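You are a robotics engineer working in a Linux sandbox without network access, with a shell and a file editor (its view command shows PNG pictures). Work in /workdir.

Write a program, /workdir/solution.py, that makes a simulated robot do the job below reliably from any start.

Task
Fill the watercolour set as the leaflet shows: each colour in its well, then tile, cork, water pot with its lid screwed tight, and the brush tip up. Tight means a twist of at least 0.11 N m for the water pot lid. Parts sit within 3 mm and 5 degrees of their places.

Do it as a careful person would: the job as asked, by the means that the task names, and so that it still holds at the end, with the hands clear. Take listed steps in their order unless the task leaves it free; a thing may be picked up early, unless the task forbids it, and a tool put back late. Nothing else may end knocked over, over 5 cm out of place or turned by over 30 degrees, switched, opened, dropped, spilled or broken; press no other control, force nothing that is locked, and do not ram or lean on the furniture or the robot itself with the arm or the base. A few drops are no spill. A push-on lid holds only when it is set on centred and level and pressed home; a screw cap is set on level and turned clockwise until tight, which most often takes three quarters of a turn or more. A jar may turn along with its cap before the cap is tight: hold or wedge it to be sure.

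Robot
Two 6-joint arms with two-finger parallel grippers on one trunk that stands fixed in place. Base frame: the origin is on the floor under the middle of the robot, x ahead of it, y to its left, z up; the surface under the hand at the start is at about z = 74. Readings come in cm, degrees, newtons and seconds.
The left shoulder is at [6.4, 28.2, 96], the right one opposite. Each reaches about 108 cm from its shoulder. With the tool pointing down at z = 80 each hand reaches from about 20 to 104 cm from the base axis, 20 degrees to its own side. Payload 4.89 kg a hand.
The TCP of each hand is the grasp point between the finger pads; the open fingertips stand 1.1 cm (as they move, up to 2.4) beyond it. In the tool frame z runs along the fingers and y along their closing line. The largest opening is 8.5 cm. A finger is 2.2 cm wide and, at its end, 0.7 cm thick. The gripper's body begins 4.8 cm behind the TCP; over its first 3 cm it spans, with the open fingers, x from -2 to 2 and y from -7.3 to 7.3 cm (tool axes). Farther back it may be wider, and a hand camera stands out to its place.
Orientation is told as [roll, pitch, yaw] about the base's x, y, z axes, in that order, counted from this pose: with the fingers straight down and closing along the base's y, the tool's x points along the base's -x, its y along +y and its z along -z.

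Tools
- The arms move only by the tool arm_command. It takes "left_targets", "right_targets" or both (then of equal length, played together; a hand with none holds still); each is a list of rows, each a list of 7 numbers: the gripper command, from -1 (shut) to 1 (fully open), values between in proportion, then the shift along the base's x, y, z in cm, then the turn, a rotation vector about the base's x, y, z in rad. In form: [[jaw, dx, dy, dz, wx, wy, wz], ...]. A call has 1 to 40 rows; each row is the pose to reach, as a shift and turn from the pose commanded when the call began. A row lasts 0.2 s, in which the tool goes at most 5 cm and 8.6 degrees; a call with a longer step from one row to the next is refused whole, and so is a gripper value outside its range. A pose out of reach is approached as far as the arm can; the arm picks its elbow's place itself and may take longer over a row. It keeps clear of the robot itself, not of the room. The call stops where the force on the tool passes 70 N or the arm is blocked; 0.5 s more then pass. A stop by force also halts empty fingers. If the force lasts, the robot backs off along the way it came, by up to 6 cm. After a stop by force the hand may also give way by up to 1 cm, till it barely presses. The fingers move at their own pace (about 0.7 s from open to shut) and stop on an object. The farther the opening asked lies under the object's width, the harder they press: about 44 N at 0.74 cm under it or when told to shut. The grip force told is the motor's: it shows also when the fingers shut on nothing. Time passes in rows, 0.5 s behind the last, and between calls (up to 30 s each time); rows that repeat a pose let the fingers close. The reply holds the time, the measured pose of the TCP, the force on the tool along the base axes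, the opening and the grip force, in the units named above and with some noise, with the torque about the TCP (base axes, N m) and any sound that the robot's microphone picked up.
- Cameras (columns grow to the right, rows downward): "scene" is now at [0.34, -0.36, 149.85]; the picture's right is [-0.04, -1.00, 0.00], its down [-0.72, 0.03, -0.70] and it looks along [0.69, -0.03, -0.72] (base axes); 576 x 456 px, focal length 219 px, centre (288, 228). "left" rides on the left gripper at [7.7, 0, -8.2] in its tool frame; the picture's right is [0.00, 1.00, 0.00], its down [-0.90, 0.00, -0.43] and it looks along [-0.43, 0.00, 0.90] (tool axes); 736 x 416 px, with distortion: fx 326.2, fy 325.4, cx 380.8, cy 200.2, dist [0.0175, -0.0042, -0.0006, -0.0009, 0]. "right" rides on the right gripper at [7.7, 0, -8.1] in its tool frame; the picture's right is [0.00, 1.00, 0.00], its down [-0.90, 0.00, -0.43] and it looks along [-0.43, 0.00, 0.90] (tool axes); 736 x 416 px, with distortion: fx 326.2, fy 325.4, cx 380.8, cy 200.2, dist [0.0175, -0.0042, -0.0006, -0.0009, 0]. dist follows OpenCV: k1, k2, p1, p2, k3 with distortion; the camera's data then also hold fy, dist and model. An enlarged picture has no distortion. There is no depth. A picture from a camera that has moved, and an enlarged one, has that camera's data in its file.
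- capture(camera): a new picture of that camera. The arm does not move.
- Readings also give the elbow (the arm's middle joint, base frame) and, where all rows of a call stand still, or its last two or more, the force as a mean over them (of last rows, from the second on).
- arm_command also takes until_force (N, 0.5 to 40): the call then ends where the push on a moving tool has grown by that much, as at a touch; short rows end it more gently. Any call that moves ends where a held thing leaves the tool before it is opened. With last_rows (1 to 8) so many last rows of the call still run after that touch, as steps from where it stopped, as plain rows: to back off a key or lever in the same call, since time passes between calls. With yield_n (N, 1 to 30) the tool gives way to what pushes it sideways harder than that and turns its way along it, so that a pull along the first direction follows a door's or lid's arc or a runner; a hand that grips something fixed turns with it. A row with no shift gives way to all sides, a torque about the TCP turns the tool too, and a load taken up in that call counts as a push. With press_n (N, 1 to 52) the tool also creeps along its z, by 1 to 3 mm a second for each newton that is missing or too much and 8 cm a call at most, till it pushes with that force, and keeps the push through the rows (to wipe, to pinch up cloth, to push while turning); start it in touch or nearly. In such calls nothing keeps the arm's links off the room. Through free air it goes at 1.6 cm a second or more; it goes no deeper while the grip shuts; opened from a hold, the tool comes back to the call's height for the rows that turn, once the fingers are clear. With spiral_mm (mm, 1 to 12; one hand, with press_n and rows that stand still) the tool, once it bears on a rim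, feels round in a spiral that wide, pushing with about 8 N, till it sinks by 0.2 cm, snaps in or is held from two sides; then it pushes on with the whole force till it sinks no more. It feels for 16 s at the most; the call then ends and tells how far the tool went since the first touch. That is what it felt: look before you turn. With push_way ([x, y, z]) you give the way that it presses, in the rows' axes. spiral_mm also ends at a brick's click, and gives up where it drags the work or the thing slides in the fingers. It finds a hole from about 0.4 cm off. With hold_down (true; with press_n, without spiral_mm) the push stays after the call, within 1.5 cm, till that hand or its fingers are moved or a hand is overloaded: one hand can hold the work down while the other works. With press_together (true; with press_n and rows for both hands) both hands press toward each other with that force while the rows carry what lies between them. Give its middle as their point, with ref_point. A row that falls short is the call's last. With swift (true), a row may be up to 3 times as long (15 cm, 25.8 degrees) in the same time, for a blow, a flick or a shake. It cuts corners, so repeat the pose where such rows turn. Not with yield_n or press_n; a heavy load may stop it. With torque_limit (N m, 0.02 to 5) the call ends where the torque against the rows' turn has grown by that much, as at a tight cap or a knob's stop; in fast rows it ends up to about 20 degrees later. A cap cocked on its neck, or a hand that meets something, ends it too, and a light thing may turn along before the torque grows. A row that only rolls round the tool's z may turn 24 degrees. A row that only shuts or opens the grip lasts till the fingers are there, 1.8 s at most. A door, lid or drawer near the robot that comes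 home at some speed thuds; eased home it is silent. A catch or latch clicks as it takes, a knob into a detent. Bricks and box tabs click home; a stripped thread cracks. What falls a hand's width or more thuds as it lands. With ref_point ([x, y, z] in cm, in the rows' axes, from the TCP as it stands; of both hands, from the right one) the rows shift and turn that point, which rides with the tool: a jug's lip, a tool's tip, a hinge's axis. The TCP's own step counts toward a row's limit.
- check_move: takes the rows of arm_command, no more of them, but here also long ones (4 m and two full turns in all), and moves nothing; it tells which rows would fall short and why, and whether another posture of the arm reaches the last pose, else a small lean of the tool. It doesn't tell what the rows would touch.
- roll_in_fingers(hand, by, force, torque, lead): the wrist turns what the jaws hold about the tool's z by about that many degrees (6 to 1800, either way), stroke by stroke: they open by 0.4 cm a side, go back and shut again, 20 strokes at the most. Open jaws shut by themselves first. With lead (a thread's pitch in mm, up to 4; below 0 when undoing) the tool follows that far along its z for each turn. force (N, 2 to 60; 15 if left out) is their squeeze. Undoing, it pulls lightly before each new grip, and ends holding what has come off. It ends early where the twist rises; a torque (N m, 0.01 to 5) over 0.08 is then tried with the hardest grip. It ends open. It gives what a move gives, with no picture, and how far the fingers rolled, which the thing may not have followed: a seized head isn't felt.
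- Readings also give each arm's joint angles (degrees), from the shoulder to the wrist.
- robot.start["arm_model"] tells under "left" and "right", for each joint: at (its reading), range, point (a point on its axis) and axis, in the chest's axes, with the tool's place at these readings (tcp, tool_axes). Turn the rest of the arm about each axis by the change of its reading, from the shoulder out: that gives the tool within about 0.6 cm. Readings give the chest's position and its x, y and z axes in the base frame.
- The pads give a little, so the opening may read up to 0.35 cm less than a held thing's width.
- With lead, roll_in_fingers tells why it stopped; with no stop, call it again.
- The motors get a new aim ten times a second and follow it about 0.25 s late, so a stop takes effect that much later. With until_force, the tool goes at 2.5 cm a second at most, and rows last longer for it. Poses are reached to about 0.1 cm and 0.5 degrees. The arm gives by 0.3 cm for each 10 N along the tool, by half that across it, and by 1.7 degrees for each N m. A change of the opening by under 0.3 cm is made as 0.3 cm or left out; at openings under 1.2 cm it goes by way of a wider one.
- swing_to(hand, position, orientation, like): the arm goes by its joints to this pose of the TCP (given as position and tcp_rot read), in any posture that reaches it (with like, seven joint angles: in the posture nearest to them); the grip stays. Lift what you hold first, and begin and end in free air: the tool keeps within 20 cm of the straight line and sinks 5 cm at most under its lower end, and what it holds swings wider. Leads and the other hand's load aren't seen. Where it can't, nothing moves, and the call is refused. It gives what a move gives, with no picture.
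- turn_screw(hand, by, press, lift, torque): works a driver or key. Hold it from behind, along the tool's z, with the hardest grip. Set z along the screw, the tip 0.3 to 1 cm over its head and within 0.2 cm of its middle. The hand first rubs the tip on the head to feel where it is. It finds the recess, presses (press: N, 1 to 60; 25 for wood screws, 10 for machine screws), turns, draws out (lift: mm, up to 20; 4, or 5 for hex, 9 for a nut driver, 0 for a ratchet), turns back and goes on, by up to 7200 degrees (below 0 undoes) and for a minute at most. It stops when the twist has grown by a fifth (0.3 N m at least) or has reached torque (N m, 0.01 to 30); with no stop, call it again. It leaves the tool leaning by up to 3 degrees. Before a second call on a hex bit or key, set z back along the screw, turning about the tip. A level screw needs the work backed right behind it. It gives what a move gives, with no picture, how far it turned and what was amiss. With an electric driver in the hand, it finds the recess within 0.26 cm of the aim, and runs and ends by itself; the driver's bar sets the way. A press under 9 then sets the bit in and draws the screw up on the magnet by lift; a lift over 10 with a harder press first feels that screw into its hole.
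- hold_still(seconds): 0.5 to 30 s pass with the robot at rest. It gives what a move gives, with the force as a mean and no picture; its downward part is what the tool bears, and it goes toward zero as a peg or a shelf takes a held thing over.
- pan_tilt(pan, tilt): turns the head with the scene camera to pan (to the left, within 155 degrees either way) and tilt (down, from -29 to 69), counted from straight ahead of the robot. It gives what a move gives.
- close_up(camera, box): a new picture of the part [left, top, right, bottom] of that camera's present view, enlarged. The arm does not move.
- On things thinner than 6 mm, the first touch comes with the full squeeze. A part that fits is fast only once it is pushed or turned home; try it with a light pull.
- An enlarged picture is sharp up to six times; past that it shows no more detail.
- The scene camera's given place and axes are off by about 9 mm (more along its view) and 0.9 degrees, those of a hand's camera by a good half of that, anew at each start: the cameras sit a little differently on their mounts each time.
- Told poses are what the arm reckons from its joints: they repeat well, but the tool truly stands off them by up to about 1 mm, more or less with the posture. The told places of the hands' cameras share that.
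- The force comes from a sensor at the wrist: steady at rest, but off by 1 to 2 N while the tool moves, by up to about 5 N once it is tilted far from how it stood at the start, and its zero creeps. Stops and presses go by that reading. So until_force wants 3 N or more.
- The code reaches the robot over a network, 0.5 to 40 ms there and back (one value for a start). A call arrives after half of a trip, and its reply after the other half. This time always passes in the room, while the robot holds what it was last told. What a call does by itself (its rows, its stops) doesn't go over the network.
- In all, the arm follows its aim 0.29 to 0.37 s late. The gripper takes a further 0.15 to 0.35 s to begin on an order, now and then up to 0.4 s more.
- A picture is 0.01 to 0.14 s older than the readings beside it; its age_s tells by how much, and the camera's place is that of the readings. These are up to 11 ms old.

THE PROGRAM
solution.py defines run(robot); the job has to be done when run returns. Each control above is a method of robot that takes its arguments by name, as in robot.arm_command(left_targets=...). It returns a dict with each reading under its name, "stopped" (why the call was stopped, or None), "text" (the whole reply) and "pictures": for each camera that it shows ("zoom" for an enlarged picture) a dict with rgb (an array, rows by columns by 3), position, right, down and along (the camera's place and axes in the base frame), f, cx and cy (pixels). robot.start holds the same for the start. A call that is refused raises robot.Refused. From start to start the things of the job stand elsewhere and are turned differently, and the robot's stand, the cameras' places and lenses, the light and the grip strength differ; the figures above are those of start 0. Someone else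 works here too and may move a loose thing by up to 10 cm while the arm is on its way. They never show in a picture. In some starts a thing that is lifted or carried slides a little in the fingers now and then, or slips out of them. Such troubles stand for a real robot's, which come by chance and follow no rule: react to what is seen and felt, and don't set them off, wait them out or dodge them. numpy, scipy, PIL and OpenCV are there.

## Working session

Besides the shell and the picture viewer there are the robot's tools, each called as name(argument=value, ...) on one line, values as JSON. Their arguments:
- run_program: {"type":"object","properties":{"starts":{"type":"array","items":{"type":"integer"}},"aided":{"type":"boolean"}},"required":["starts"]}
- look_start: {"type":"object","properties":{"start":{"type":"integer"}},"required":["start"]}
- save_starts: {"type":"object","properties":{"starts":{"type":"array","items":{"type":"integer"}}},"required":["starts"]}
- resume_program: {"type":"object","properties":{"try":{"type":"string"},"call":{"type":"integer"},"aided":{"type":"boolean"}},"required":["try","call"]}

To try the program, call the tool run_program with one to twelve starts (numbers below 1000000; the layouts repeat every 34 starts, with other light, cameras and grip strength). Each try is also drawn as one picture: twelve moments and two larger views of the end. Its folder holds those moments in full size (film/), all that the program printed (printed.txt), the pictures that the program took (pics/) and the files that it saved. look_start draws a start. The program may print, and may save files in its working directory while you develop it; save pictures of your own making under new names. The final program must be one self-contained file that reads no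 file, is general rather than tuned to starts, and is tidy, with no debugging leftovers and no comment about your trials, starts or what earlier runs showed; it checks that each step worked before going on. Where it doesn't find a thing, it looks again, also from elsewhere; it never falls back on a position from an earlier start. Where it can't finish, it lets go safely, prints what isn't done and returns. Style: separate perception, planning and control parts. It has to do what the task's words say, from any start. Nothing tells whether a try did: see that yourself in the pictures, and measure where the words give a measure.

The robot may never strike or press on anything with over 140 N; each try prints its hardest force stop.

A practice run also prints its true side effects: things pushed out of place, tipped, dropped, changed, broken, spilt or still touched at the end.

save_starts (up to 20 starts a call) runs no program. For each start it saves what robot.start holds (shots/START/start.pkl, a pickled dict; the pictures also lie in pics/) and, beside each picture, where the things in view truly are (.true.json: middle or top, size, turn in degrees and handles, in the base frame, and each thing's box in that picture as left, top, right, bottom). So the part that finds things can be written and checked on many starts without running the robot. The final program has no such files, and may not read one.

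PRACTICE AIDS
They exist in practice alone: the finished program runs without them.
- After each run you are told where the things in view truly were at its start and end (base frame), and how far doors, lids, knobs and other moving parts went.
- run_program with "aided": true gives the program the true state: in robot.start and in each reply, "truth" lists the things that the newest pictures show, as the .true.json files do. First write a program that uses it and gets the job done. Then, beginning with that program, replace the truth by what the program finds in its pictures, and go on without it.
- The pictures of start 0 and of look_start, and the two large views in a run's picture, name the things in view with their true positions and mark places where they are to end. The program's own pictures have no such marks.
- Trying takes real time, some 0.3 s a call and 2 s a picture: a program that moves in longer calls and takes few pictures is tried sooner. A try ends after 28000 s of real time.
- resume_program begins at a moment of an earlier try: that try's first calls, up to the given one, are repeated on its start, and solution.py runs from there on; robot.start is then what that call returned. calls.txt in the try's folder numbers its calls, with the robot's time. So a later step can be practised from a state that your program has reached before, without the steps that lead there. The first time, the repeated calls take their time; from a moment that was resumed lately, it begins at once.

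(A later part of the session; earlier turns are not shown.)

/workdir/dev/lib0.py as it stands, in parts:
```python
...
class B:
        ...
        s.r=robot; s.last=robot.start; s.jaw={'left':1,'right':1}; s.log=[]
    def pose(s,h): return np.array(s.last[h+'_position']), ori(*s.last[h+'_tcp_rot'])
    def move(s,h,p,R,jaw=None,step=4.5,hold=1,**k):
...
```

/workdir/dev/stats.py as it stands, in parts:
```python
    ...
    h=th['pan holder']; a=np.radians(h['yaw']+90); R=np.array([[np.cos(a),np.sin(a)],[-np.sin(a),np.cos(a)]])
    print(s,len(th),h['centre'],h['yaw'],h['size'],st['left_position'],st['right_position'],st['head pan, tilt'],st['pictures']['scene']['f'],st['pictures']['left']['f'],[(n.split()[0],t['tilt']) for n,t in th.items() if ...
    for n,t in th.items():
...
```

View /workdir/pics/m.png

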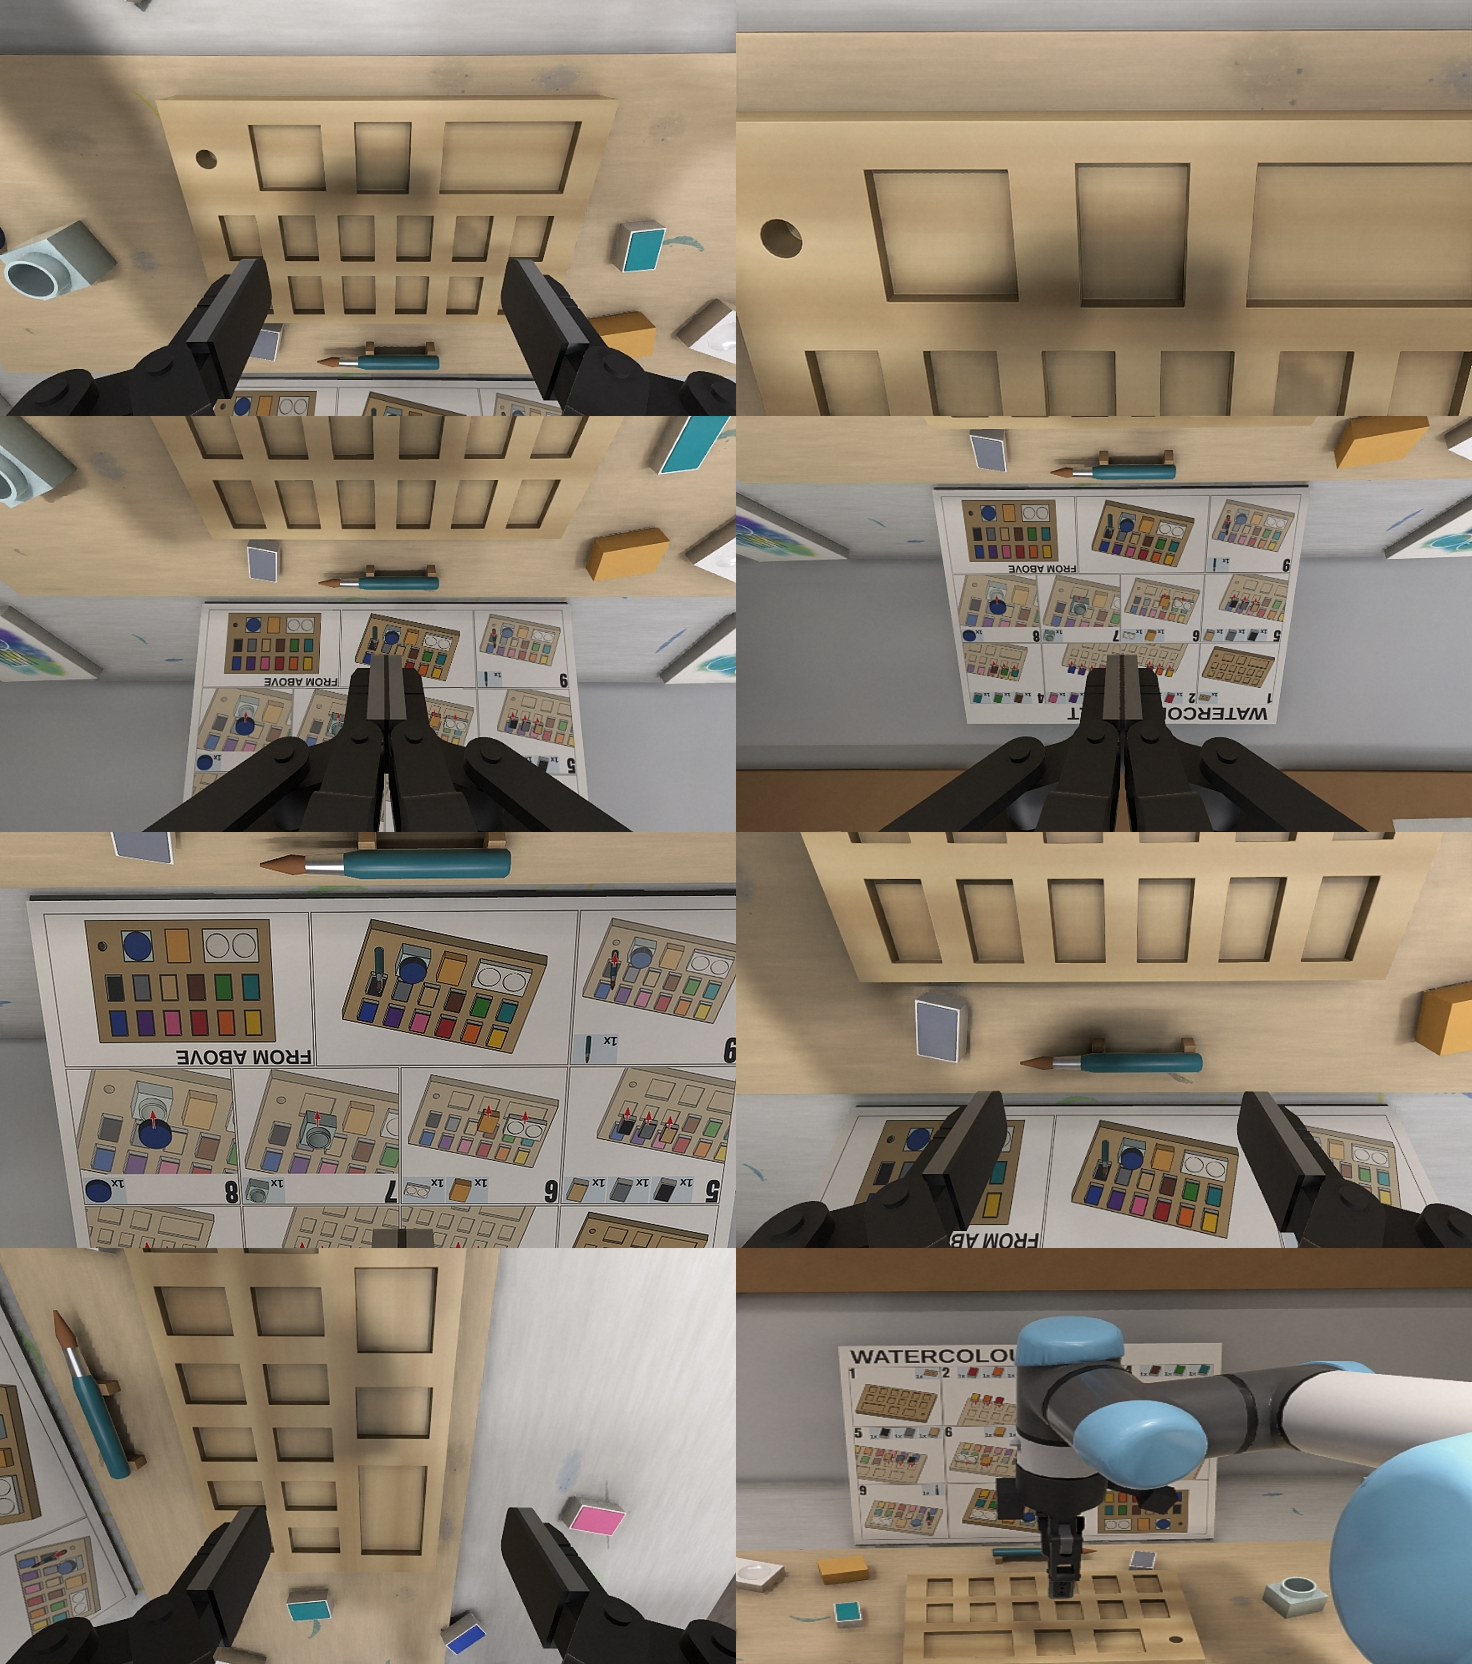

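```bash
cd /workdir; cat > dev/cam0.py <<'EOF'
import numpy as np, cv2
def proj(pic,P):
    R=np.array([pic['right'],pic['down'],pic['along']]); q=(P-pic['position'])@R.T
    x=q[...,0]/q[...,2]; y=q[...,1]/q[...,2]
    if 'dist' in pic:
        k1,k2,p1,p2,k3=pic['dist']; r2=x*x+y*y; f=1+k1*r2+k2*r2*r2+k3*r2**3
        x,y=x*f+2*p1*x*y+p2*(r2+2*x*x), y*f+p1*(r2+2*y*y)+2*p2*x*y
    return np.stack([pic['f']*x+pic['cx'],pic.get('fy',pic['f'])*y+pic['cy']],-1)
def ortho(pic,c,hx,hy,z,s):
    X,Y=np.meshgrid(c[0]+hx-np.arange(int(2*hx*s))/s,c[1]+hy-np.arange(int(2*hy*s))/s,indexing='ij')
    uv=proj(pic,np.stack([X,Y,X*0+z],-1)).astype(np.float32)-0.5
    return cv2.remap(pic['rgb'],uv[...,0],uv[...,1],cv2.INTER_CUBIC)
EOF
python3 - <<'EOF'
import sys; sys.path.insert(0,'dev')
from cam0 import *
import pickle
L=pickle.load(open('runs/004_start0/log.pkl','rb'))
o=ortho(L[0]['pic'],[79.6,-7],12,17,77.1,40)
for k in range(-16,17):
    cv2.line(o,(int((17-k)*40),0),(int((17-k)*40),10),(255,0,0)); cv2.putText(o,str(k),(int((17-k)*40)-5,22),0,.35,(255,0,0))
for k in range(-11,12):
    cv2.line(o,(0,int((12-k)*40)),(10,int((12-k)*40)),(255,0,0)); cv2.putText(o,str(k),(12,int((12-k)*40)+3),0,.35,(255,0,0))
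cv2.imwrite('pics/m.png',o[...,::-1])
for l in L: 
    p=l['pic']; print(l['tag'],p['position'],p['f'],p['cx'],p['cy'],l['state']['right_position'],l['state']['right_tcp_rot'],p['age_s'])
EOF
```

```text
h0 [66.96 -7.07 98.18] 326.2 380.8 200.2 [74.58, -7.02, 89.97] [0.0, 0.0, 0.0] 0.024
h0z [66.96 -7.07 98.16] 653.4 392.6 319.9 [74.58, -7.02, 89.97] [0.0, 0.0, 0.0] 0.031
leaf [72.18 -7.08 99.23] 326.2 380.8 200.2 [82.55, -7.07, 95.09] [-0.1, -25.1, 0.1] 0.034
leaf [68.54 -6.92 97.28] 326.2 380.8 200.2 [79.65, -6.93, 97.89] [0.2, -50.0, -0.3] 0.037
leafz [68.54 -6.92 97.29] 653.4 392.6 319.9 [79.65, -6.93, 97.89] [0.2, -50.0, -0.3] 0.02
brush [83.33 -7.07 94.35] 326.2 380.8 200.2 [91.24, -7.01, 86.48] [0.2, -1.8, -0.1] 0.042
h90 [ 74.62 -14.74  98.13] 326.2 380.8 200.2 [74.56, -7.04, 89.95] [-0.3, 0.1, 90.2] 0.042
grip [  0.33  -0.36 149.85] 832.8 223.4 448.4 [74.56, -7.04, 89.95] [-0.3, 0.1, 90.2] 0.021
h-60 [70.76 -0.35 98.25] 326.2 380.8 200.2 [74.58, -6.96, 90.08] [0.1, 0.0, -60.1] 0.046
```

View /workdir/pics/m.png

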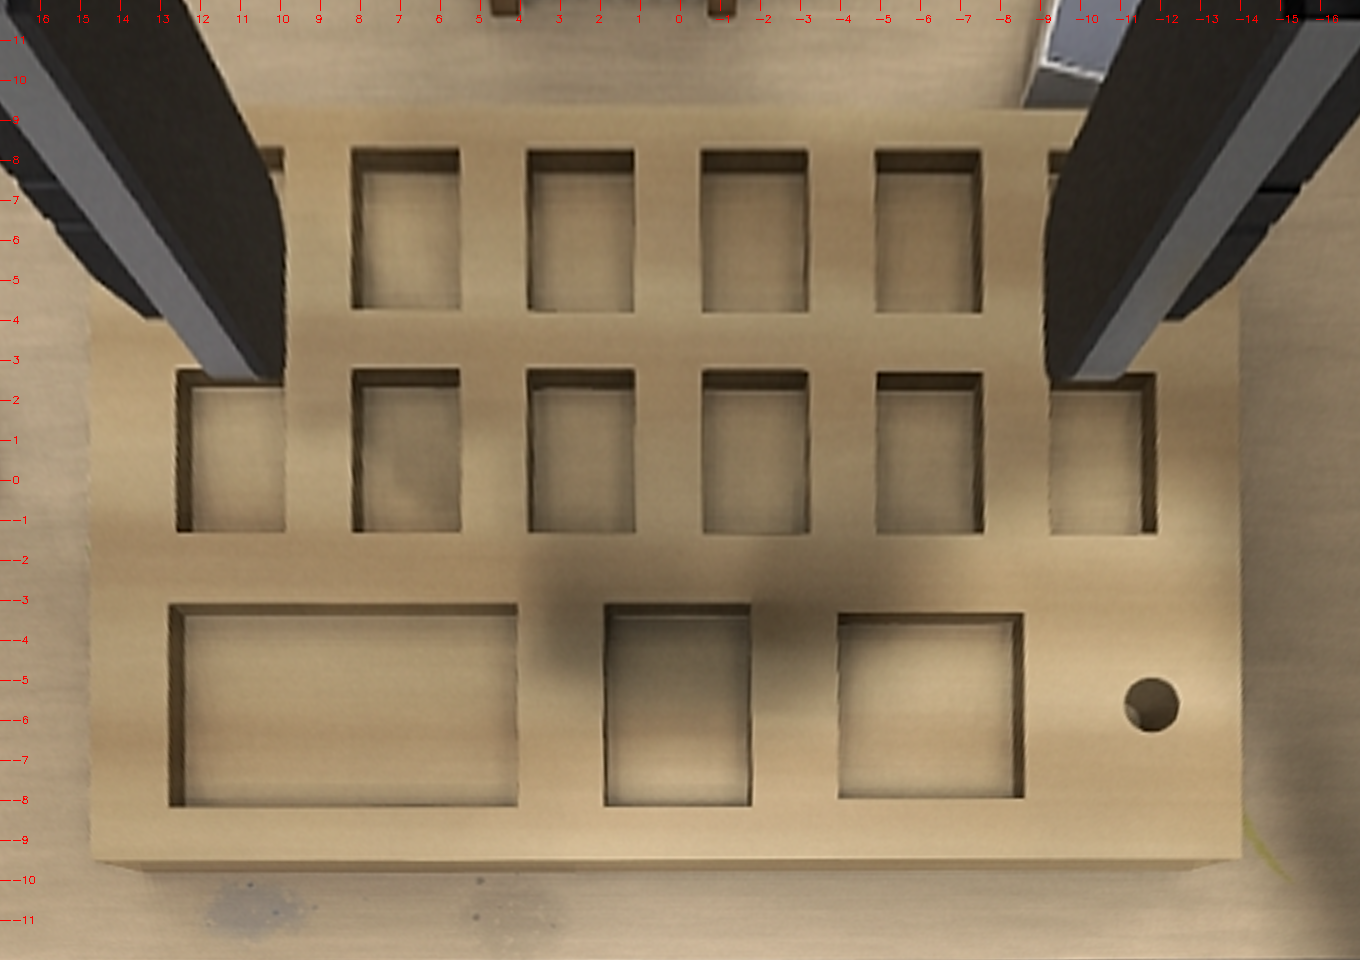

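```bash
cd /workdir
mkdir -p src; cat > src/b_geometry.py <<'EOF'

# --------------------------------------------------------------------------------------
# Geometry. Poses are 4 x 4 matrices; lengths are in cm.
# --------------------------------------------------------------------------------------

X, Y, Z = np.eye(3)
TOOL_DOWN = np.diag([-1.0, 1.0, -1.0])


def unit(vector):
    vector = np.asarray(vector, float)
    return vector / np.maximum(np.linalg.norm(vector, axis=-1, keepdims=True), 1e-12)


def turn(axis, degrees):
    return Rotation.from_rotvec(unit(axis) * np.radians(degrees)).as_matrix()


def rotvec(rotation):
    return Rotation.from_matrix(rotation).as_rotvec()


def pose_of(position=(0, 0, 0), rotation=None):
    pose = np.eye(4)
    pose[:3, 3] = position
    if rotation is not None:
        pose[:3, :3] = rotation
    return pose


def inverse(pose):
    back = pose[:3, :3].T
    return pose_of(-back @ pose[:3, 3], back)


def carry(pose, points):
    """Points of the pose's frame, expressed in the frame around it."""
    return np.asarray(points, float) @ pose[:3, :3].T + pose[:3, 3]


def shifted(pose, shift):
    return pose_of(pose[:3, 3] + shift, pose[:3, :3])


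def nudged(pose, step):
    """The pose after a shift (step[:3]) and a turn about its own origin (step[3:])."""
    return pose_of(pose[:3, 3] + step[:3], Rotation.from_rotvec(step[3:]).as_matrix() @ pose[:3, :3])


def step_between(start, end):
    """The step that nudges the pose `start` into the pose `end`."""
    return np.r_[end[:3, 3] - start[:3, 3], rotvec(end[:3, :3] @ start[:3, :3].T)]


def gap_between(start, end):
    """Distance (cm) and angle (degrees) between two poses."""
    step = step_between(start, end)
    return np.linalg.norm(step[:3]), np.degrees(np.linalg.norm(step[3:]))


def angle_between(first, second):
    return np.degrees(np.arccos(np.clip(unit(first) @ unit(second), -1, 1)))


def align(source, target):
    """The smallest rotation that takes one direction into another."""
    axis = np.cross(source, target)
    if np.linalg.norm(axis) < 1e-9:
        axis = np.cross(source, X if abs(unit(source)[0]) < 0.9 else Y)
    return turn(axis, angle_between(source, target))


def heading(pose):
    return np.degrees(np.arctan2(pose[1, 0], pose[0, 0]))


class Box:
    """A solid block: its pose and its half sizes."""

    def __init__(self, pose, half):
        self.pose, self.half = pose, np.asarray(half, float)

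    @classmethod
    def between(cls, low, high):
        low, high = np.minimum(low, high), np.maximum(low, high)
        return cls(pose_of((low + high) / 2), (high - low) / 2)

    def moved(self, pose):
        return Box(pose @ self.pose, self.half)

    def grown(self, margin):
        return Box(self.pose, self.half + margin)

    def local(self, points):
        return (points - self.pose[:3, 3]) @ self.pose[:3, :3]

    def corners(self):
        return carry(self.pose, np.array(list(itertools.product((-1, 1), repeat=3))) * self.half)

    def distance(self, points):
        """Signed distance of points from the surface."""
        excess = np.abs(self.local(points)) - self.half
        return np.linalg.norm(np.maximum(excess, 0), axis=-1) + np.minimum(excess.max(axis=-1), 0)

    def hides(self, eye, points):
        """Which of the points lie behind the block as seen from the eye."""
        start = self.local(eye)
        way = self.local(points) - start
        way[np.abs(way) < 1e-9] = 1e-9
        first, second = (-self.half - start) / way, (self.half - start) / way
        enter, leave = np.minimum(first, second).max(axis=1), np.maximum(first, second).min(axis=1)
        return (enter < leave) & (enter < 0.999) & (leave > 0)
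EOF
cat > dev/kin0.py <<'EOF'
import itertools, pickle, time
import cv2, numpy as np
from scipy.spatial.transform import Rotation
EOF
cat > src/e_kin.py <<'EOF'

class Linkage:
    """Closed-form kinematics of one arm in its elbow-up posture, from the robot's arm model."""

    def __init__(self, start, side):
        model = start["arm_model"][side]
        points = np.array(model["point"]) + start["chest position"]
        axes = np.array(model["axis"])
        tcp = np.array(model["tcp"]) + start["chest position"]
        self.outward = 1.0 if side == "left" else -1.0
        self.base = points[0]
        across = axes[1]

        def in_plane(vector):
            return np.linalg.norm(vector - across * (vector @ across))

        self.upper = in_plane(points[3] - points[1])
        self.fore = in_plane(points[4] - points[3])
        self.wrist_link = abs((points[6] - points[5]) @ axes[5])
        self.hand_link = abs((tcp - points[5]) @ axes[6])
        self.offset = abs((tcp - self.base) @ across)
        self.spin_limit = model["range"][6][1]

    def wrist_frame(self, position, approach):
        """Wrist centre, the arm plane's inward normal and the last but one joint axis."""
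        centre = position - self.hand_link * approach
        way = centre[:2] - self.base[:2]
        sine = self.offset / max(np.linalg.norm(way), self.offset)
        azimuth = np.arctan2(way[1], way[0]) + self.outward * np.arcsin(sine)
        right = np.array([np.sin(azimuth), -np.cos(azimuth), 0.0])
        return centre, self.outward * right, unit(np.cross(right, approach))

    def spin(self, pose):
        """The last joint's angle at a tool pose."""
        _, _, axis = self.wrist_frame(pose[:3, 3], pose[:3, 2])
        return np.degrees(np.arctan2(pose[:3, 1] @ axis, -pose[:3, 0] @ axis))

    def with_spin(self, position, approach, spin):
        _, _, axis = self.wrist_frame(position, approach)
        x_axis = turn(approach, spin) @ -axis
        return pose_of(position, np.column_stack([x_axis, np.cross(approach, x_axis), approach]))

    def slack(self, pose):
        """How much farther (cm) the arm could stretch or fold at a tool pose; below 0 if it can't get there."""
        centre, inward, axis = self.wrist_frame(pose[:3, 3], pose[:3, 2])
        span = np.linalg.norm(centre - self.wrist_link * axis - self.offset * inward - self.base)
        if abs(self.spin(pose)) > self.spin_limit - 12 or abs(pose[:3, 2] @ inward) > 0.9:
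            return -10.0
        return min(self.upper + self.fore - span, span - 20.0)
EOF
cat > dev/gather.py <<'EOF'

CAM=pose_of([7.7,0,-8.15],np.column_stack([[0,1,0],unit([-0.9025,0,-0.4307]),unit([-0.4307,0,0.9025])]))
class Dev:
    def __init__(s,robot):
        s.r=robot; s.last=robot.start; s.jaw={'left':1,'right':1}; s.log=[]
        s.k={h:Linkage(robot.start,h) for h in s.jaw}
    def pose(s,h): return pose_of(s.last[h+'_position'],Rotation.from_euler('xyz',s.last[h+'_tcp_rot'],degrees=True).as_matrix()@TOOL_DOWN)
    def move(s,h,T,jaw=None,step=4.5,hold=2,**kw):
        k=s.k[h]; A=s.pose(h)
        if jaw is not None: s.jaw[h]=jaw
        s0,s1=k.spin(A),k.spin(T)
        n=int(max(1,np.ceil(gap_between(A,T)[0]/step),np.ceil((abs(s1-s0)+angle_between(A[:3,2],T[:3,2])+gap_between(A,T)[0])/7.5)))
        P=[k.with_spin(A[:3,3]+(T[:3,3]-A[:3,3])*u,unit(A[:3,2]*(1-u)+T[:3,2]*u),s0+(s1-s0)*u) for u in np.arange(1,n+1)/n]
        base=A
        for i in range(0,n,20):
            c=P[i:i+20]
            if i+20>=n: c=c+[c[-1]]*hold
            s.last=s.r.arm_command(**{h+'_targets':[[float(s.jaw[h])]+step_between(base,p).tolist() for p in c]},**kw)
            base=c[-1]
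            if s.last['stopped']: break
        g=gap_between(s.pose(h),T)
        if g[0]>.2 or g[1]>.6 or s.last['stopped']: print('move',h,T[:3,3].round(1),np.round(g,2),s.last['stopped'],round(k.slack(T),1))
        return s.last
    def snap(s,h,box=None,tag=''):
        r=s.r.capture(camera=h) if box is None else s.r.close_up(camera=h,box=[int(round(b)) for b in box])
        pic=r['pictures'][h if box is None else 'zoom']
        s.log.append(dict(tag=tag,cam=h,box=box,pic=pic,state={k:v for k,v in s.last.items() if k not in('pictures','truth','arm_model')},truth=r.get('truth')))
        return pic
    def look(s,h,target,dist,az,el,yaw,v=140):
        # camera placed at az/el from target; target at image row v
        d=turn(Z,az)@turn(Y,el)@Z
        eye=np.array(target)+dist*d
        ray=CAM[:3,:3]@unit([0,(v-200)/326,1])
        R=turn(Z,yaw)@TOOL_DOWN
        R=align(R@ray,-d)@R
        return pose_of(eye-R@CAM[:3,3],R)
    def save(s): pickle.dump(s.log,open('log.pkl','wb'))
def pj(pic,P):
    q=np.array([pic['right'],pic['down'],pic['along']])@(np.array(P)-pic['position']); return np.array([pic['f']*q[0]/q[2]+pic['cx'],pic['f']*q[1]/q[2]+pic['cy']])
def zbox(c,z,W=736,H=416):
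    w,h=W/z/2,H/z/2; x=np.clip(c[0],w,W-w); y=np.clip(c[1],h,H-h); return [x-w,y-h,x+w,y+h]
EOF
cat > dev/run1.py <<'EOF'
def run(robot):
    b=Dev(robot)
    T={t['name']:t for t in robot.start['truth']}
    c=np.array(T['pan holder']['centre'])+[0,0,1.1]
    b.move('left',pose_of([40,50,105],turn(Z,20)@TOOL_DOWN)); b.move('right',pose_of([40,-50,105],turn(Z,-20)@TOOL_DOWN))
    sc=b.snap('scene',tag='scene')
    for dy in (-32,0,32): b.snap('scene',zbox(pj(sc,c+[-3,dy,0]),1250/sc['f'],576,456),tag='scenez')
    b.snap('scene',zbox(pj(sc,c+[25,0,12]),1250/sc['f'],576,456),tag='leaflet')
    b.snap('scene',zbox(pj(sc,c),2,576,456),tag='scene2')
    def view(h,tg,d,az,el,yaw,z,tag,full=False):
        P=b.look(h,tg,d,az,el,yaw)
        if b.k[h].slack(P)<1: print('skip',tag,round(b.k[h].slack(P),1)); return
        b.move(h,P); b.snap(h,zbox([380,140],z),tag=tag)
        if full: b.snap(h,tag=tag+'full')
    for h,sg in (('right',1),('left',-1)):
        for az,el,yaw in ((180,20,0),(180+50*sg,30,80*sg),(180+70*sg,25,140*sg),(180-50*sg,25,-70*sg),(180,40,0),(180+60*sg,30,0)):
            view(h,c,30,az,el,yaw,1.4,'cal',full=yaw==0)
        if h=='right':
            br=c+[15.3,-.7,-.7]
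            for az,el,yaw in ((180,25,0),(225,40,45),(135,40,-45),(180,55,0)): view(h,br,22,az,el,yaw,2.5,'brush',full=True)
            names=['square water pot','lid','beige paint pan']
            T['lid']={'centre':[80.9,-40.8,75.6]}
        else: names=['mixing tile','cork dabbing block','blue paint pan']
        for n in names:
            for az,el,yaw in ((140,30,-30),(220,30,30),(180,55,0)): view(h,T[n]['centre'],22,az,el,yaw,3,n)
        b.move(h,pose_of([40,-50*sg,105],turn(Z,-20*sg)@TOOL_DOWN))
    # gripper from the side
    b.move('right',pose_of([55,-5,95],turn(Z,90)@TOOL_DOWN),jaw=-0.4)
    P=b.look('left',[55,-5,103],40,180,85,0); print(P.round(2))
    b.snap('scene',zbox(pj(sc,[55,-5,105]),3.5,576,456),tag='grip')
    b.move('right',pose_of([55,-5,105],turn(Y,40)@turn(Z,90)@TOOL_DOWN))
    b.snap('scene',zbox(pj(sc,[62,-5,113]),3,576,456),tag='grip')
    b.move('right',pose_of([55,-5,105],turn(Y,40)@TOOL_DOWN))
    b.snap('scene',zbox(pj(sc,[62,-5,113]),3,576,456),tag='grip')
    b.save()
EOF
cat dev/kin0.py src/b_geometry.py src/e_kin.py dev/gather.py dev/run1.py > solution.py
python3 - <<'EOF'
exec(open('solution.py').read())
for h in ('left','right'):
    st=pickle.load(open('shots/0/start.pkl','rb')); k=Linkage(st,h); print(vars(k))
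    T=pose_of(st[h+'_position'],TOOL_DOWN); print(k.spin(T),k.slack(T),st[h+'_joint angles'],k.with_spin(T[:3,3],T[:3,2],k.spin(T)).round(3))
print(k.slack(pose_of([91.6,-7,86],TOOL_DOWN)),k.spin(pose_of([74.6,-7,90],TOOL_DOWN)))
EOF
```

```text
{'outward': 1.0, 'base': array([ 5.99, 42.01, 95.99]), 'upper': np.float64(42.4993785387757), 'fore': np.float64(39.19492564322421), 'wrist_link': np.float64(10.002671999999993), 'hand_link': np.float64(24.211937999999993), 'offset': np.float64(13.404636999999997), 'spin_limit': 175.0}
1.797237622265842 20.378452323002172 [-1.8, 16.1, 0.0, 82.8, 99.0, 90.0, -1.7] [[ -1.    -0.     0.    66.9 ]
 [ -0.     1.     0.    30.51]
 [  0.     0.    -1.   106.53]
 [  0.     0.     0.     1.  ]]
{'outward': -1.0, 'base': array([  5.99, -41.99,  95.99]), 'upper': np.float64(42.502653035692035), 'fore': np.float64(39.20045662958026), 'wrist_link': np.float64(9.995485), 'hand_link': np.float64(24.204909999999987), 'offset': np.float64(13.408910000000004), 'spin_limit': 175.0}
-2.5761349615658773 26.192662247479618 [-2.6, 9.5, 0.0, 94.6, 104.1, 90.0, -2.6] [[ -1.     0.     0.    61.61]
 [  0.     1.     0.   -31.07]
 [  0.     0.    -1.   104.18]
 [  0.     0.     0.     1.  ]]
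-1.0388289680536928 16.994387443943822
```

run_program(starts=[0], aided=true)

```text
start 0: the program crashed; ended at 133 s after 85 calls; force stops 0; side effects: none; picture: runs/005_start0/film.png
truly, at the start (base frame, cm): pan holder middle [79.6, -7.0, 76.0], turned -90.0 degrees; yellow paint pan middle [62.3, -22.0, 74.8], turned -135.0 degrees; orange paint pan middle [70.2, 35.3, 74.8], turned 50.0 degrees; red paint pan middle [66.8, -48.8, 74.8], turned 32.0 degrees; pink paint pan middle [56.4, 3.0, 74.8], turned -101.0 degrees; purple paint pan middle [67.7, -41.3, 75.7], turned 174.0 degrees; blue paint pan middle [66.1, 18.1, 75.3], turned 124.0 degrees; teal paint pan middle [81.9, 13.5, 75.7], turned -82.0 degrees; green paint pan middle [74.8, -39.8, 75.7], turned -178.0 degrees; brown paint pan middle [80.9, 35.4, 74.8], turned -126.0 degrees; beige paint pan middle [87.3, -47.7, 75.5], turned -53.0 degrees; grey paint pan middle [92.7, -18.5, 75.7], turned 75.0 degrees; black paint pan middle [78.7, 27.1, 75.7], turned 4.0 degrees; mixing tile middle [91.8, 26.0, 75.7], turned -112.0 degrees; cork dabbing block middle [91.7, 14.6, 76.0], turned 14.0 degrees; square water pot middle [82.8, -33.2, 76.9], turned -160.0 degrees
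truly, at the end (base frame, cm): pan holder middle [79.6, -7.0, 76.0], turned -90.0 degrees; yellow paint pan middle [62.3, -22.0, 74.8], turned -135.0 degrees; orange paint pan middle [70.2, 35.3, 74.8], turned 50.0 degrees; red paint pan middle [66.8, -48.8, 74.8], turned 32.0 degrees; pink paint pan middle [56.4, 3.0, 74.8], turned -101.0 degrees; purple paint pan middle [67.7, -41.3, 75.7], turned 174.0 degrees; blue paint pan middle [66.1, 18.1, 75.3], turned 124.0 degrees; teal paint pan middle [81.9, 13.5, 75.7], turned -82.0 degrees; green paint pan middle [74.8, -39.8, 75.7], turned -178.0 degrees; brown paint pan middle [80.9, 35.4, 74.8], turned -126.0 degrees; beige paint pan middle [87.3, -47.7, 75.5], turned -53.0 degrees; grey paint pan middle [92.7, -18.5, 75.7], turned 75.0 degrees; black paint pan middle [78.7, 27.1, 75.7], turned 4.0 degrees; mixing tile middle [91.8, 26.0, 75.7], turned -112.0 degrees; cork dabbing block middle [91.7, 14.6, 76.0], turned 14.0 degrees; square water pot middle [82.8, -33.2, 76.9], turned -160.0 degrees
skip brush -0.1
skip brush 0.9
Traceback (most recent call last):
  File "solution.py", line 233, in run
    b.move('right',pose_of([55,-5,95],turn(Z,90)@TOOL_DOWN),jaw=-0.4)
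    ~~~~~~^^^^^^^^^^^^^^^^^^^^^^^^^^^^^^^^^^^^^^^^^^^^^^^^^^^^^^^^^^^
  File "solution.py", line 182, in move
    s.last=s.r.arm_command(**{h+'_targets':[[float(s.jaw[h])]+step_between(base,p).tolist() for p in c]},**kw)
           ~~~~~~~~~~~~~~~^^^^^^^^^^^^^^^^^^^^^^^^^^^^^^^^^^^^^^^^^^^^^^^^^^^^^^^^^^^^^^^^^^^^^^^^^^^^^^^^^^^^
Refused: row 1 steps farther than a row can; nothing moved
```

```bash
cd /workdir; python3 - <<'EOF'
s=open('dev/gather.py').read()
old=s[s.index("        n=int(max(1,np.ceil(gap_between"):s.index("        base=A")]
new='''        n=1
        while True:
            P=[k.with_spin(A[:3,3]+(T[:3,3]-A[:3,3])*u,unit(A[:3,2]*(1-u)+T[:3,2]*u),s0+(s1-s0)*u) for u in np.arange(1,n+1)/n]
            g=np.array([gap_between(a,b) for a,b in zip([A]+P,P)]).max(0)
            f=max(g[0]/step,g[1]/8,abs(s1-s0)/n/10)
            if f<=1: break
            n=max(n+1,int(n*f))
'''
open('dev/gather.py','w').write(s.replace(old,new))
s=open('dev/run1.py').read()
s=s.replace("def run(robot):\n    b=Dev(robot)\n","def run(robot):\n    b=Dev(robot)\n    try: go(robot,b)\n    finally: b.save()\ndef go(robot,b):\n").replace("slack(P)<1","slack(P)<0.5").replace("((180,25,0),(225,40,45),(135,40,-45),(180,55,0))","((180,28,0),(225,40,45),(150,45,-30),(180,55,0))")
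open('dev/run1.py','w').write(s)
EOF
cat dev/kin0.py src/b_geometry.py src/e_kin.py dev/gather.py dev/run1.py > solution.py
```

```text
(no output)
```

run_program(starts=[0], aided=true)

```text
start 0: the program ran to its end; ended at 122 s after 96 calls; force stops 0; side effects: none; picture: runs/006_start0/film.png
truly, at the start (base frame, cm): pan holder middle [79.6, -7.0, 76.0], turned -90.0 degrees; yellow paint pan middle [62.3, -22.0, 74.8], turned -135.0 degrees; orange paint pan middle [70.2, 35.3, 74.8], turned 50.0 degrees; red paint pan middle [66.8, -48.8, 74.8], turned 32.0 degrees; pink paint pan middle [56.4, 3.0, 74.8], turned -101.0 degrees; purple paint pan middle [67.7, -41.3, 75.7], turned 174.0 degrees; blue paint pan middle [66.1, 18.1, 75.3], turned 124.0 degrees; teal paint pan middle [81.9, 13.5, 75.7], turned -82.0 degrees; green paint pan middle [74.8, -39.8, 75.7], turned -178.0 degrees; brown paint pan middle [80.9, 35.4, 74.8], turned -126.0 degrees; beige paint pan middle [87.3, -47.7, 75.5], turned -53.0 degrees; grey paint pan middle [92.7, -18.5, 75.7], turned 75.0 degrees; black paint pan middle [78.7, 27.1, 75.7], turned 4.0 degrees; mixing tile middle [91.8, 26.0, 75.7], turned -112.0 degrees; cork dabbing block middle [91.7, 14.6, 76.0], turned 14.0 degrees; square water pot middle [82.8, -33.2, 76.9], turned -160.0 degrees
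truly, at the end (base frame, cm): pan holder middle [79.6, -7.0, 76.0], turned -90.0 degrees; yellow paint pan middle [62.3, -22.0, 74.8], turned -135.0 degrees; orange paint pan middle [70.2, 35.3, 74.8], turned 50.0 degrees; red paint pan middle [66.8, -48.8, 74.8], turned 32.0 degrees; pink paint pan middle [56.4, 3.0, 74.8], turned -101.0 degrees; purple paint pan middle [67.7, -41.3, 75.7], turned 174.0 degrees; blue paint pan middle [66.1, 18.1, 75.3], turned 124.0 degrees; teal paint pan middle [81.9, 13.5, 75.7], turned -82.0 degrees; green paint pan middle [74.8, -39.8, 75.7], turned -178.0 degrees; brown paint pan middle [80.9, 35.4, 74.8], turned -126.0 degrees; beige paint pan middle [87.3, -47.7, 75.5], turned -53.0 degrees; grey paint pan middle [92.7, -18.5, 75.7], turned 75.0 degrees; black paint pan middle [78.7, 27.1, 75.7], turned 4.0 degrees; mixing tile middle [91.8, 26.0, 75.7], turned -112.0 degrees; cork dabbing block middle [91.7, 14.6, 76.0], turned 14.0 degrees; square water pot middle [82.8, -33.2, 76.9], turned -160.0 degrees
move left [59.2 18.1 86.6] [0.05 0.63] None 14.9
[[ -0.34   0.     0.94  25.45]
 [ -0.     1.    -0.    -5.  ]
 [ -0.94  -0.    -0.34 110.92]
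 [  0.     0.     0.     1.  ]]
```

```bash
cd /workdir; cat > dev/mont.py <<'EOF'
import cv2, numpy as np
def mont(ims,cols,w,h,name='pics/m.png',labels=None):
    out=[]
    for i,im in enumerate(ims):
        im=cv2.resize(np.ascontiguousarray(im[...,::-1]),(w,h),interpolation=cv2.INTER_AREA)
        cv2.putText(im,str(labels[i] if labels is not None else i),(3,14),0,.5,(0,0,255),1); out.append(im)
    while len(out)%cols: out.append(out[0]*0)
    cv2.imwrite('/workdir/'+name,np.vstack([np.hstack(out[i:i+cols]) for i in range(0,len(out),cols)]))
EOF
python3 - <<'EOF'
import sys; sys.path.insert(0,'dev')
from mont import *
import pickle
L=pickle.load(open('runs/006_start0/log.pkl','rb'))
print([(i,l['tag']) for i,l in enumerate(L)])
idx=[i for i,l in enumerate(L) if l['cam']=='scene' and l['tag'] in('scenez','grip')]
mont([L[i]['pic']['rgb'] for i in idx],3,576,456,labels=idx)
EOF
```

```text
[(0, 'scene'), (1, 'scenez'), (2, 'scenez'), (3, 'scenez'), (4, 'leaflet'), (5, 'scene2'), (6, 'cal'), (7, 'calfull'), (8, 'cal'), (9, 'cal'), (10, 'cal'), (11, 'cal'), (12, 'calfull'), (13, 'cal'), (14, 'calfull'), (15, 'brush'), (16, 'brushfull'), (17, 'brush'), (18, 'brushfull'), (19, 'brush'), (20, 'brushfull'), (21, 'brush'), (22, 'brushfull'), (23, 'square water pot'), (24, 'square water pot'), (25, 'square water pot'), (26, 'lid'), (27, 'lid'), (28, 'lid'), (29, 'beige paint pan'), (30, 'beige paint pan'), (31, 'beige paint pan'), (32, 'cal'), (33, 'calfull'), (34, 'cal'), (35, 'cal'), (36, 'cal'), (37, 'cal'), (38, 'calfull'), (39, 'cal'), (40, 'calfull'), (41, 'mixing tile'), (42, 'mixing tile'), (43, 'mixing tile'), (44, 'cork dabbing block'), (45, 'cork dabbing block'), (46, 'cork dabbing block'), (47, 'blue paint pan'), (48, 'blue paint pan'), (49, 'blue paint pan'),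 (50, 'grip'), (51, 'grip'), (52, 'grip')]
```

View /workdir/pics/m.png

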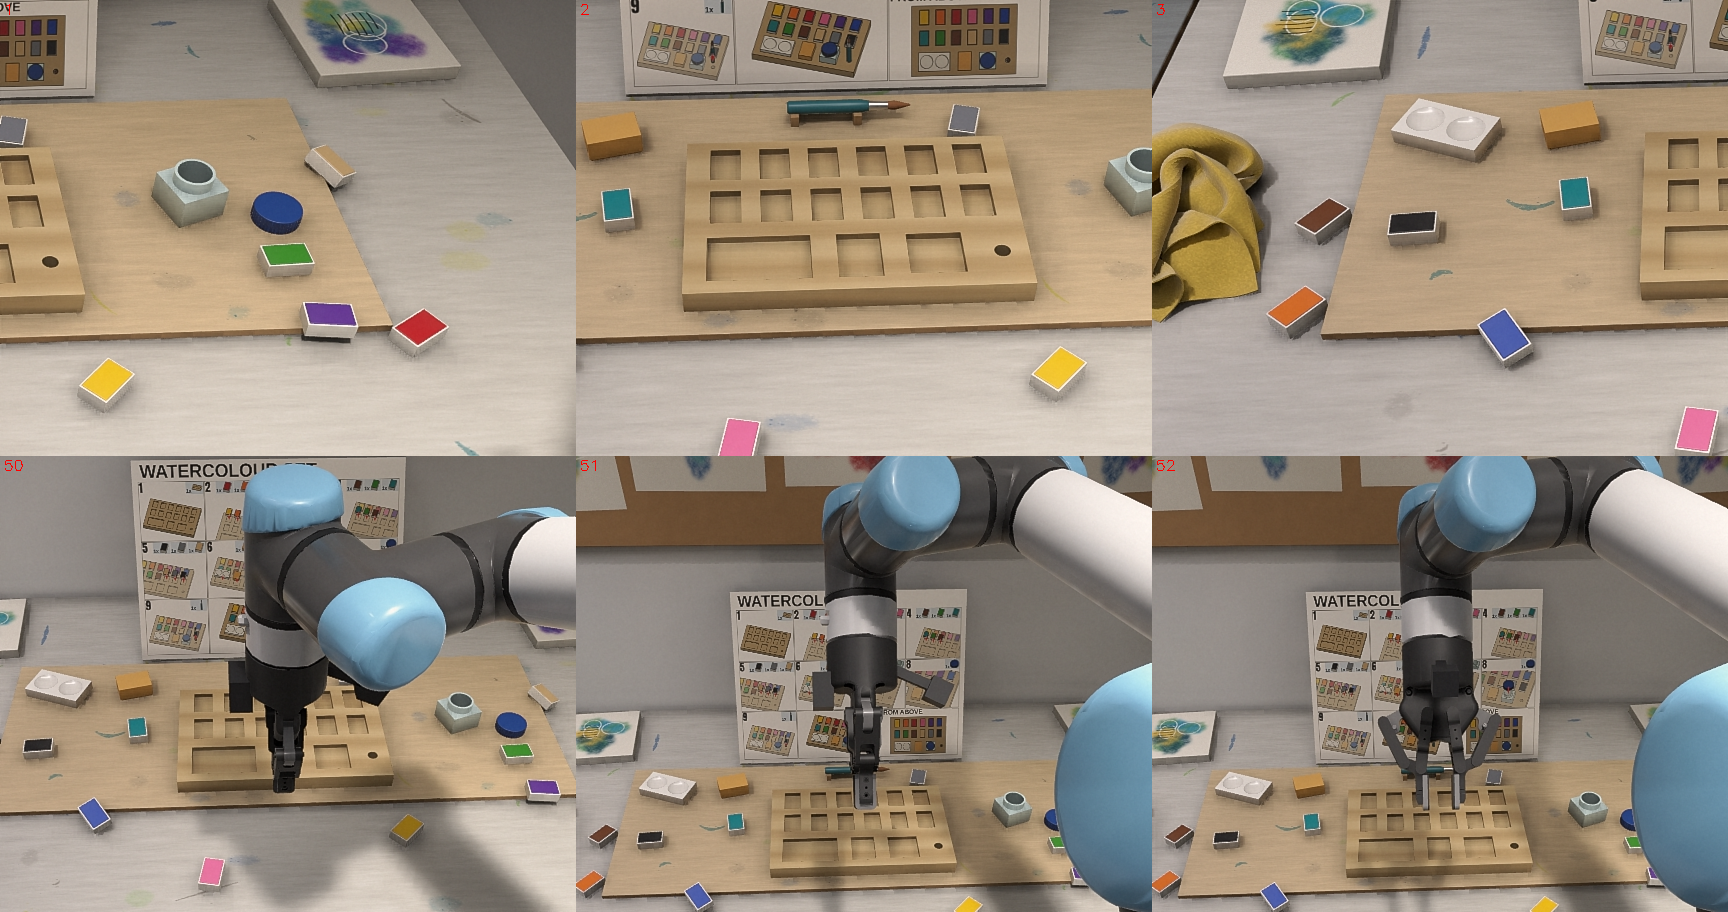

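```bash
cd /workdir; python3 - <<'EOF'
import sys; sys.path.insert(0,'dev')
from mont import *; from cam0 import *
exec(open('dev/kin0.py').read()+open('src/b_geometry.py').read())
L=pickle.load(open('runs/006_start0/log.pkl','rb'))
outs=[]
for i,ax in ((51,0),(52,1)):
    l=L[i]; st=l['state']; T=pose_of(st['right_position'],Rotation.from_euler('xyz',st['right_tcp_rot'],degrees=True).as_matrix()@TOOL_DOWN)
    s=22
    Zz,A=np.meshgrid(-20+np.arange(24*s)/s,-11+np.arange(22*s)/s,indexing='ij')
    P=np.zeros(A.shape+(3,)); P[...,ax]=A; P[...,2]=Zz
    uv=proj(l['pic'],carry(T,P)).astype(np.float32)-.5
    o=cv2.remap(l['pic']['rgb'],uv[...,0],uv[...,1],cv2.INTER_CUBIC); o=(255*(o/255.)**.6).astype(np.uint8)
    for a in range(-10,11,2):
        for z in range(-18,4,2): cv2.circle(o,((a+11)*s,(z+20)*s),1,(255,255,0),-1)
        cv2.putText(o,str(a),((a+11)*s-5,24*s-5),0,.4,(255,0,0))
    for z in range(-18,4,2): cv2.putText(o,str(z),(0,(z+20)*s+4),0,.4,(255,0,0))
    outs.append(o); print(st['right_grip_width'])
cv2.imwrite('pics/g.png',np.hstack(outs)[...,::-1])
idx=[15,17,19,21,23,25,26,28,29,41,43,44]
mont([L[i]['pic']['rgb'] for i in idx],3,552,312,labels=idx)
EOF
```

```text
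2.56
2.56
```

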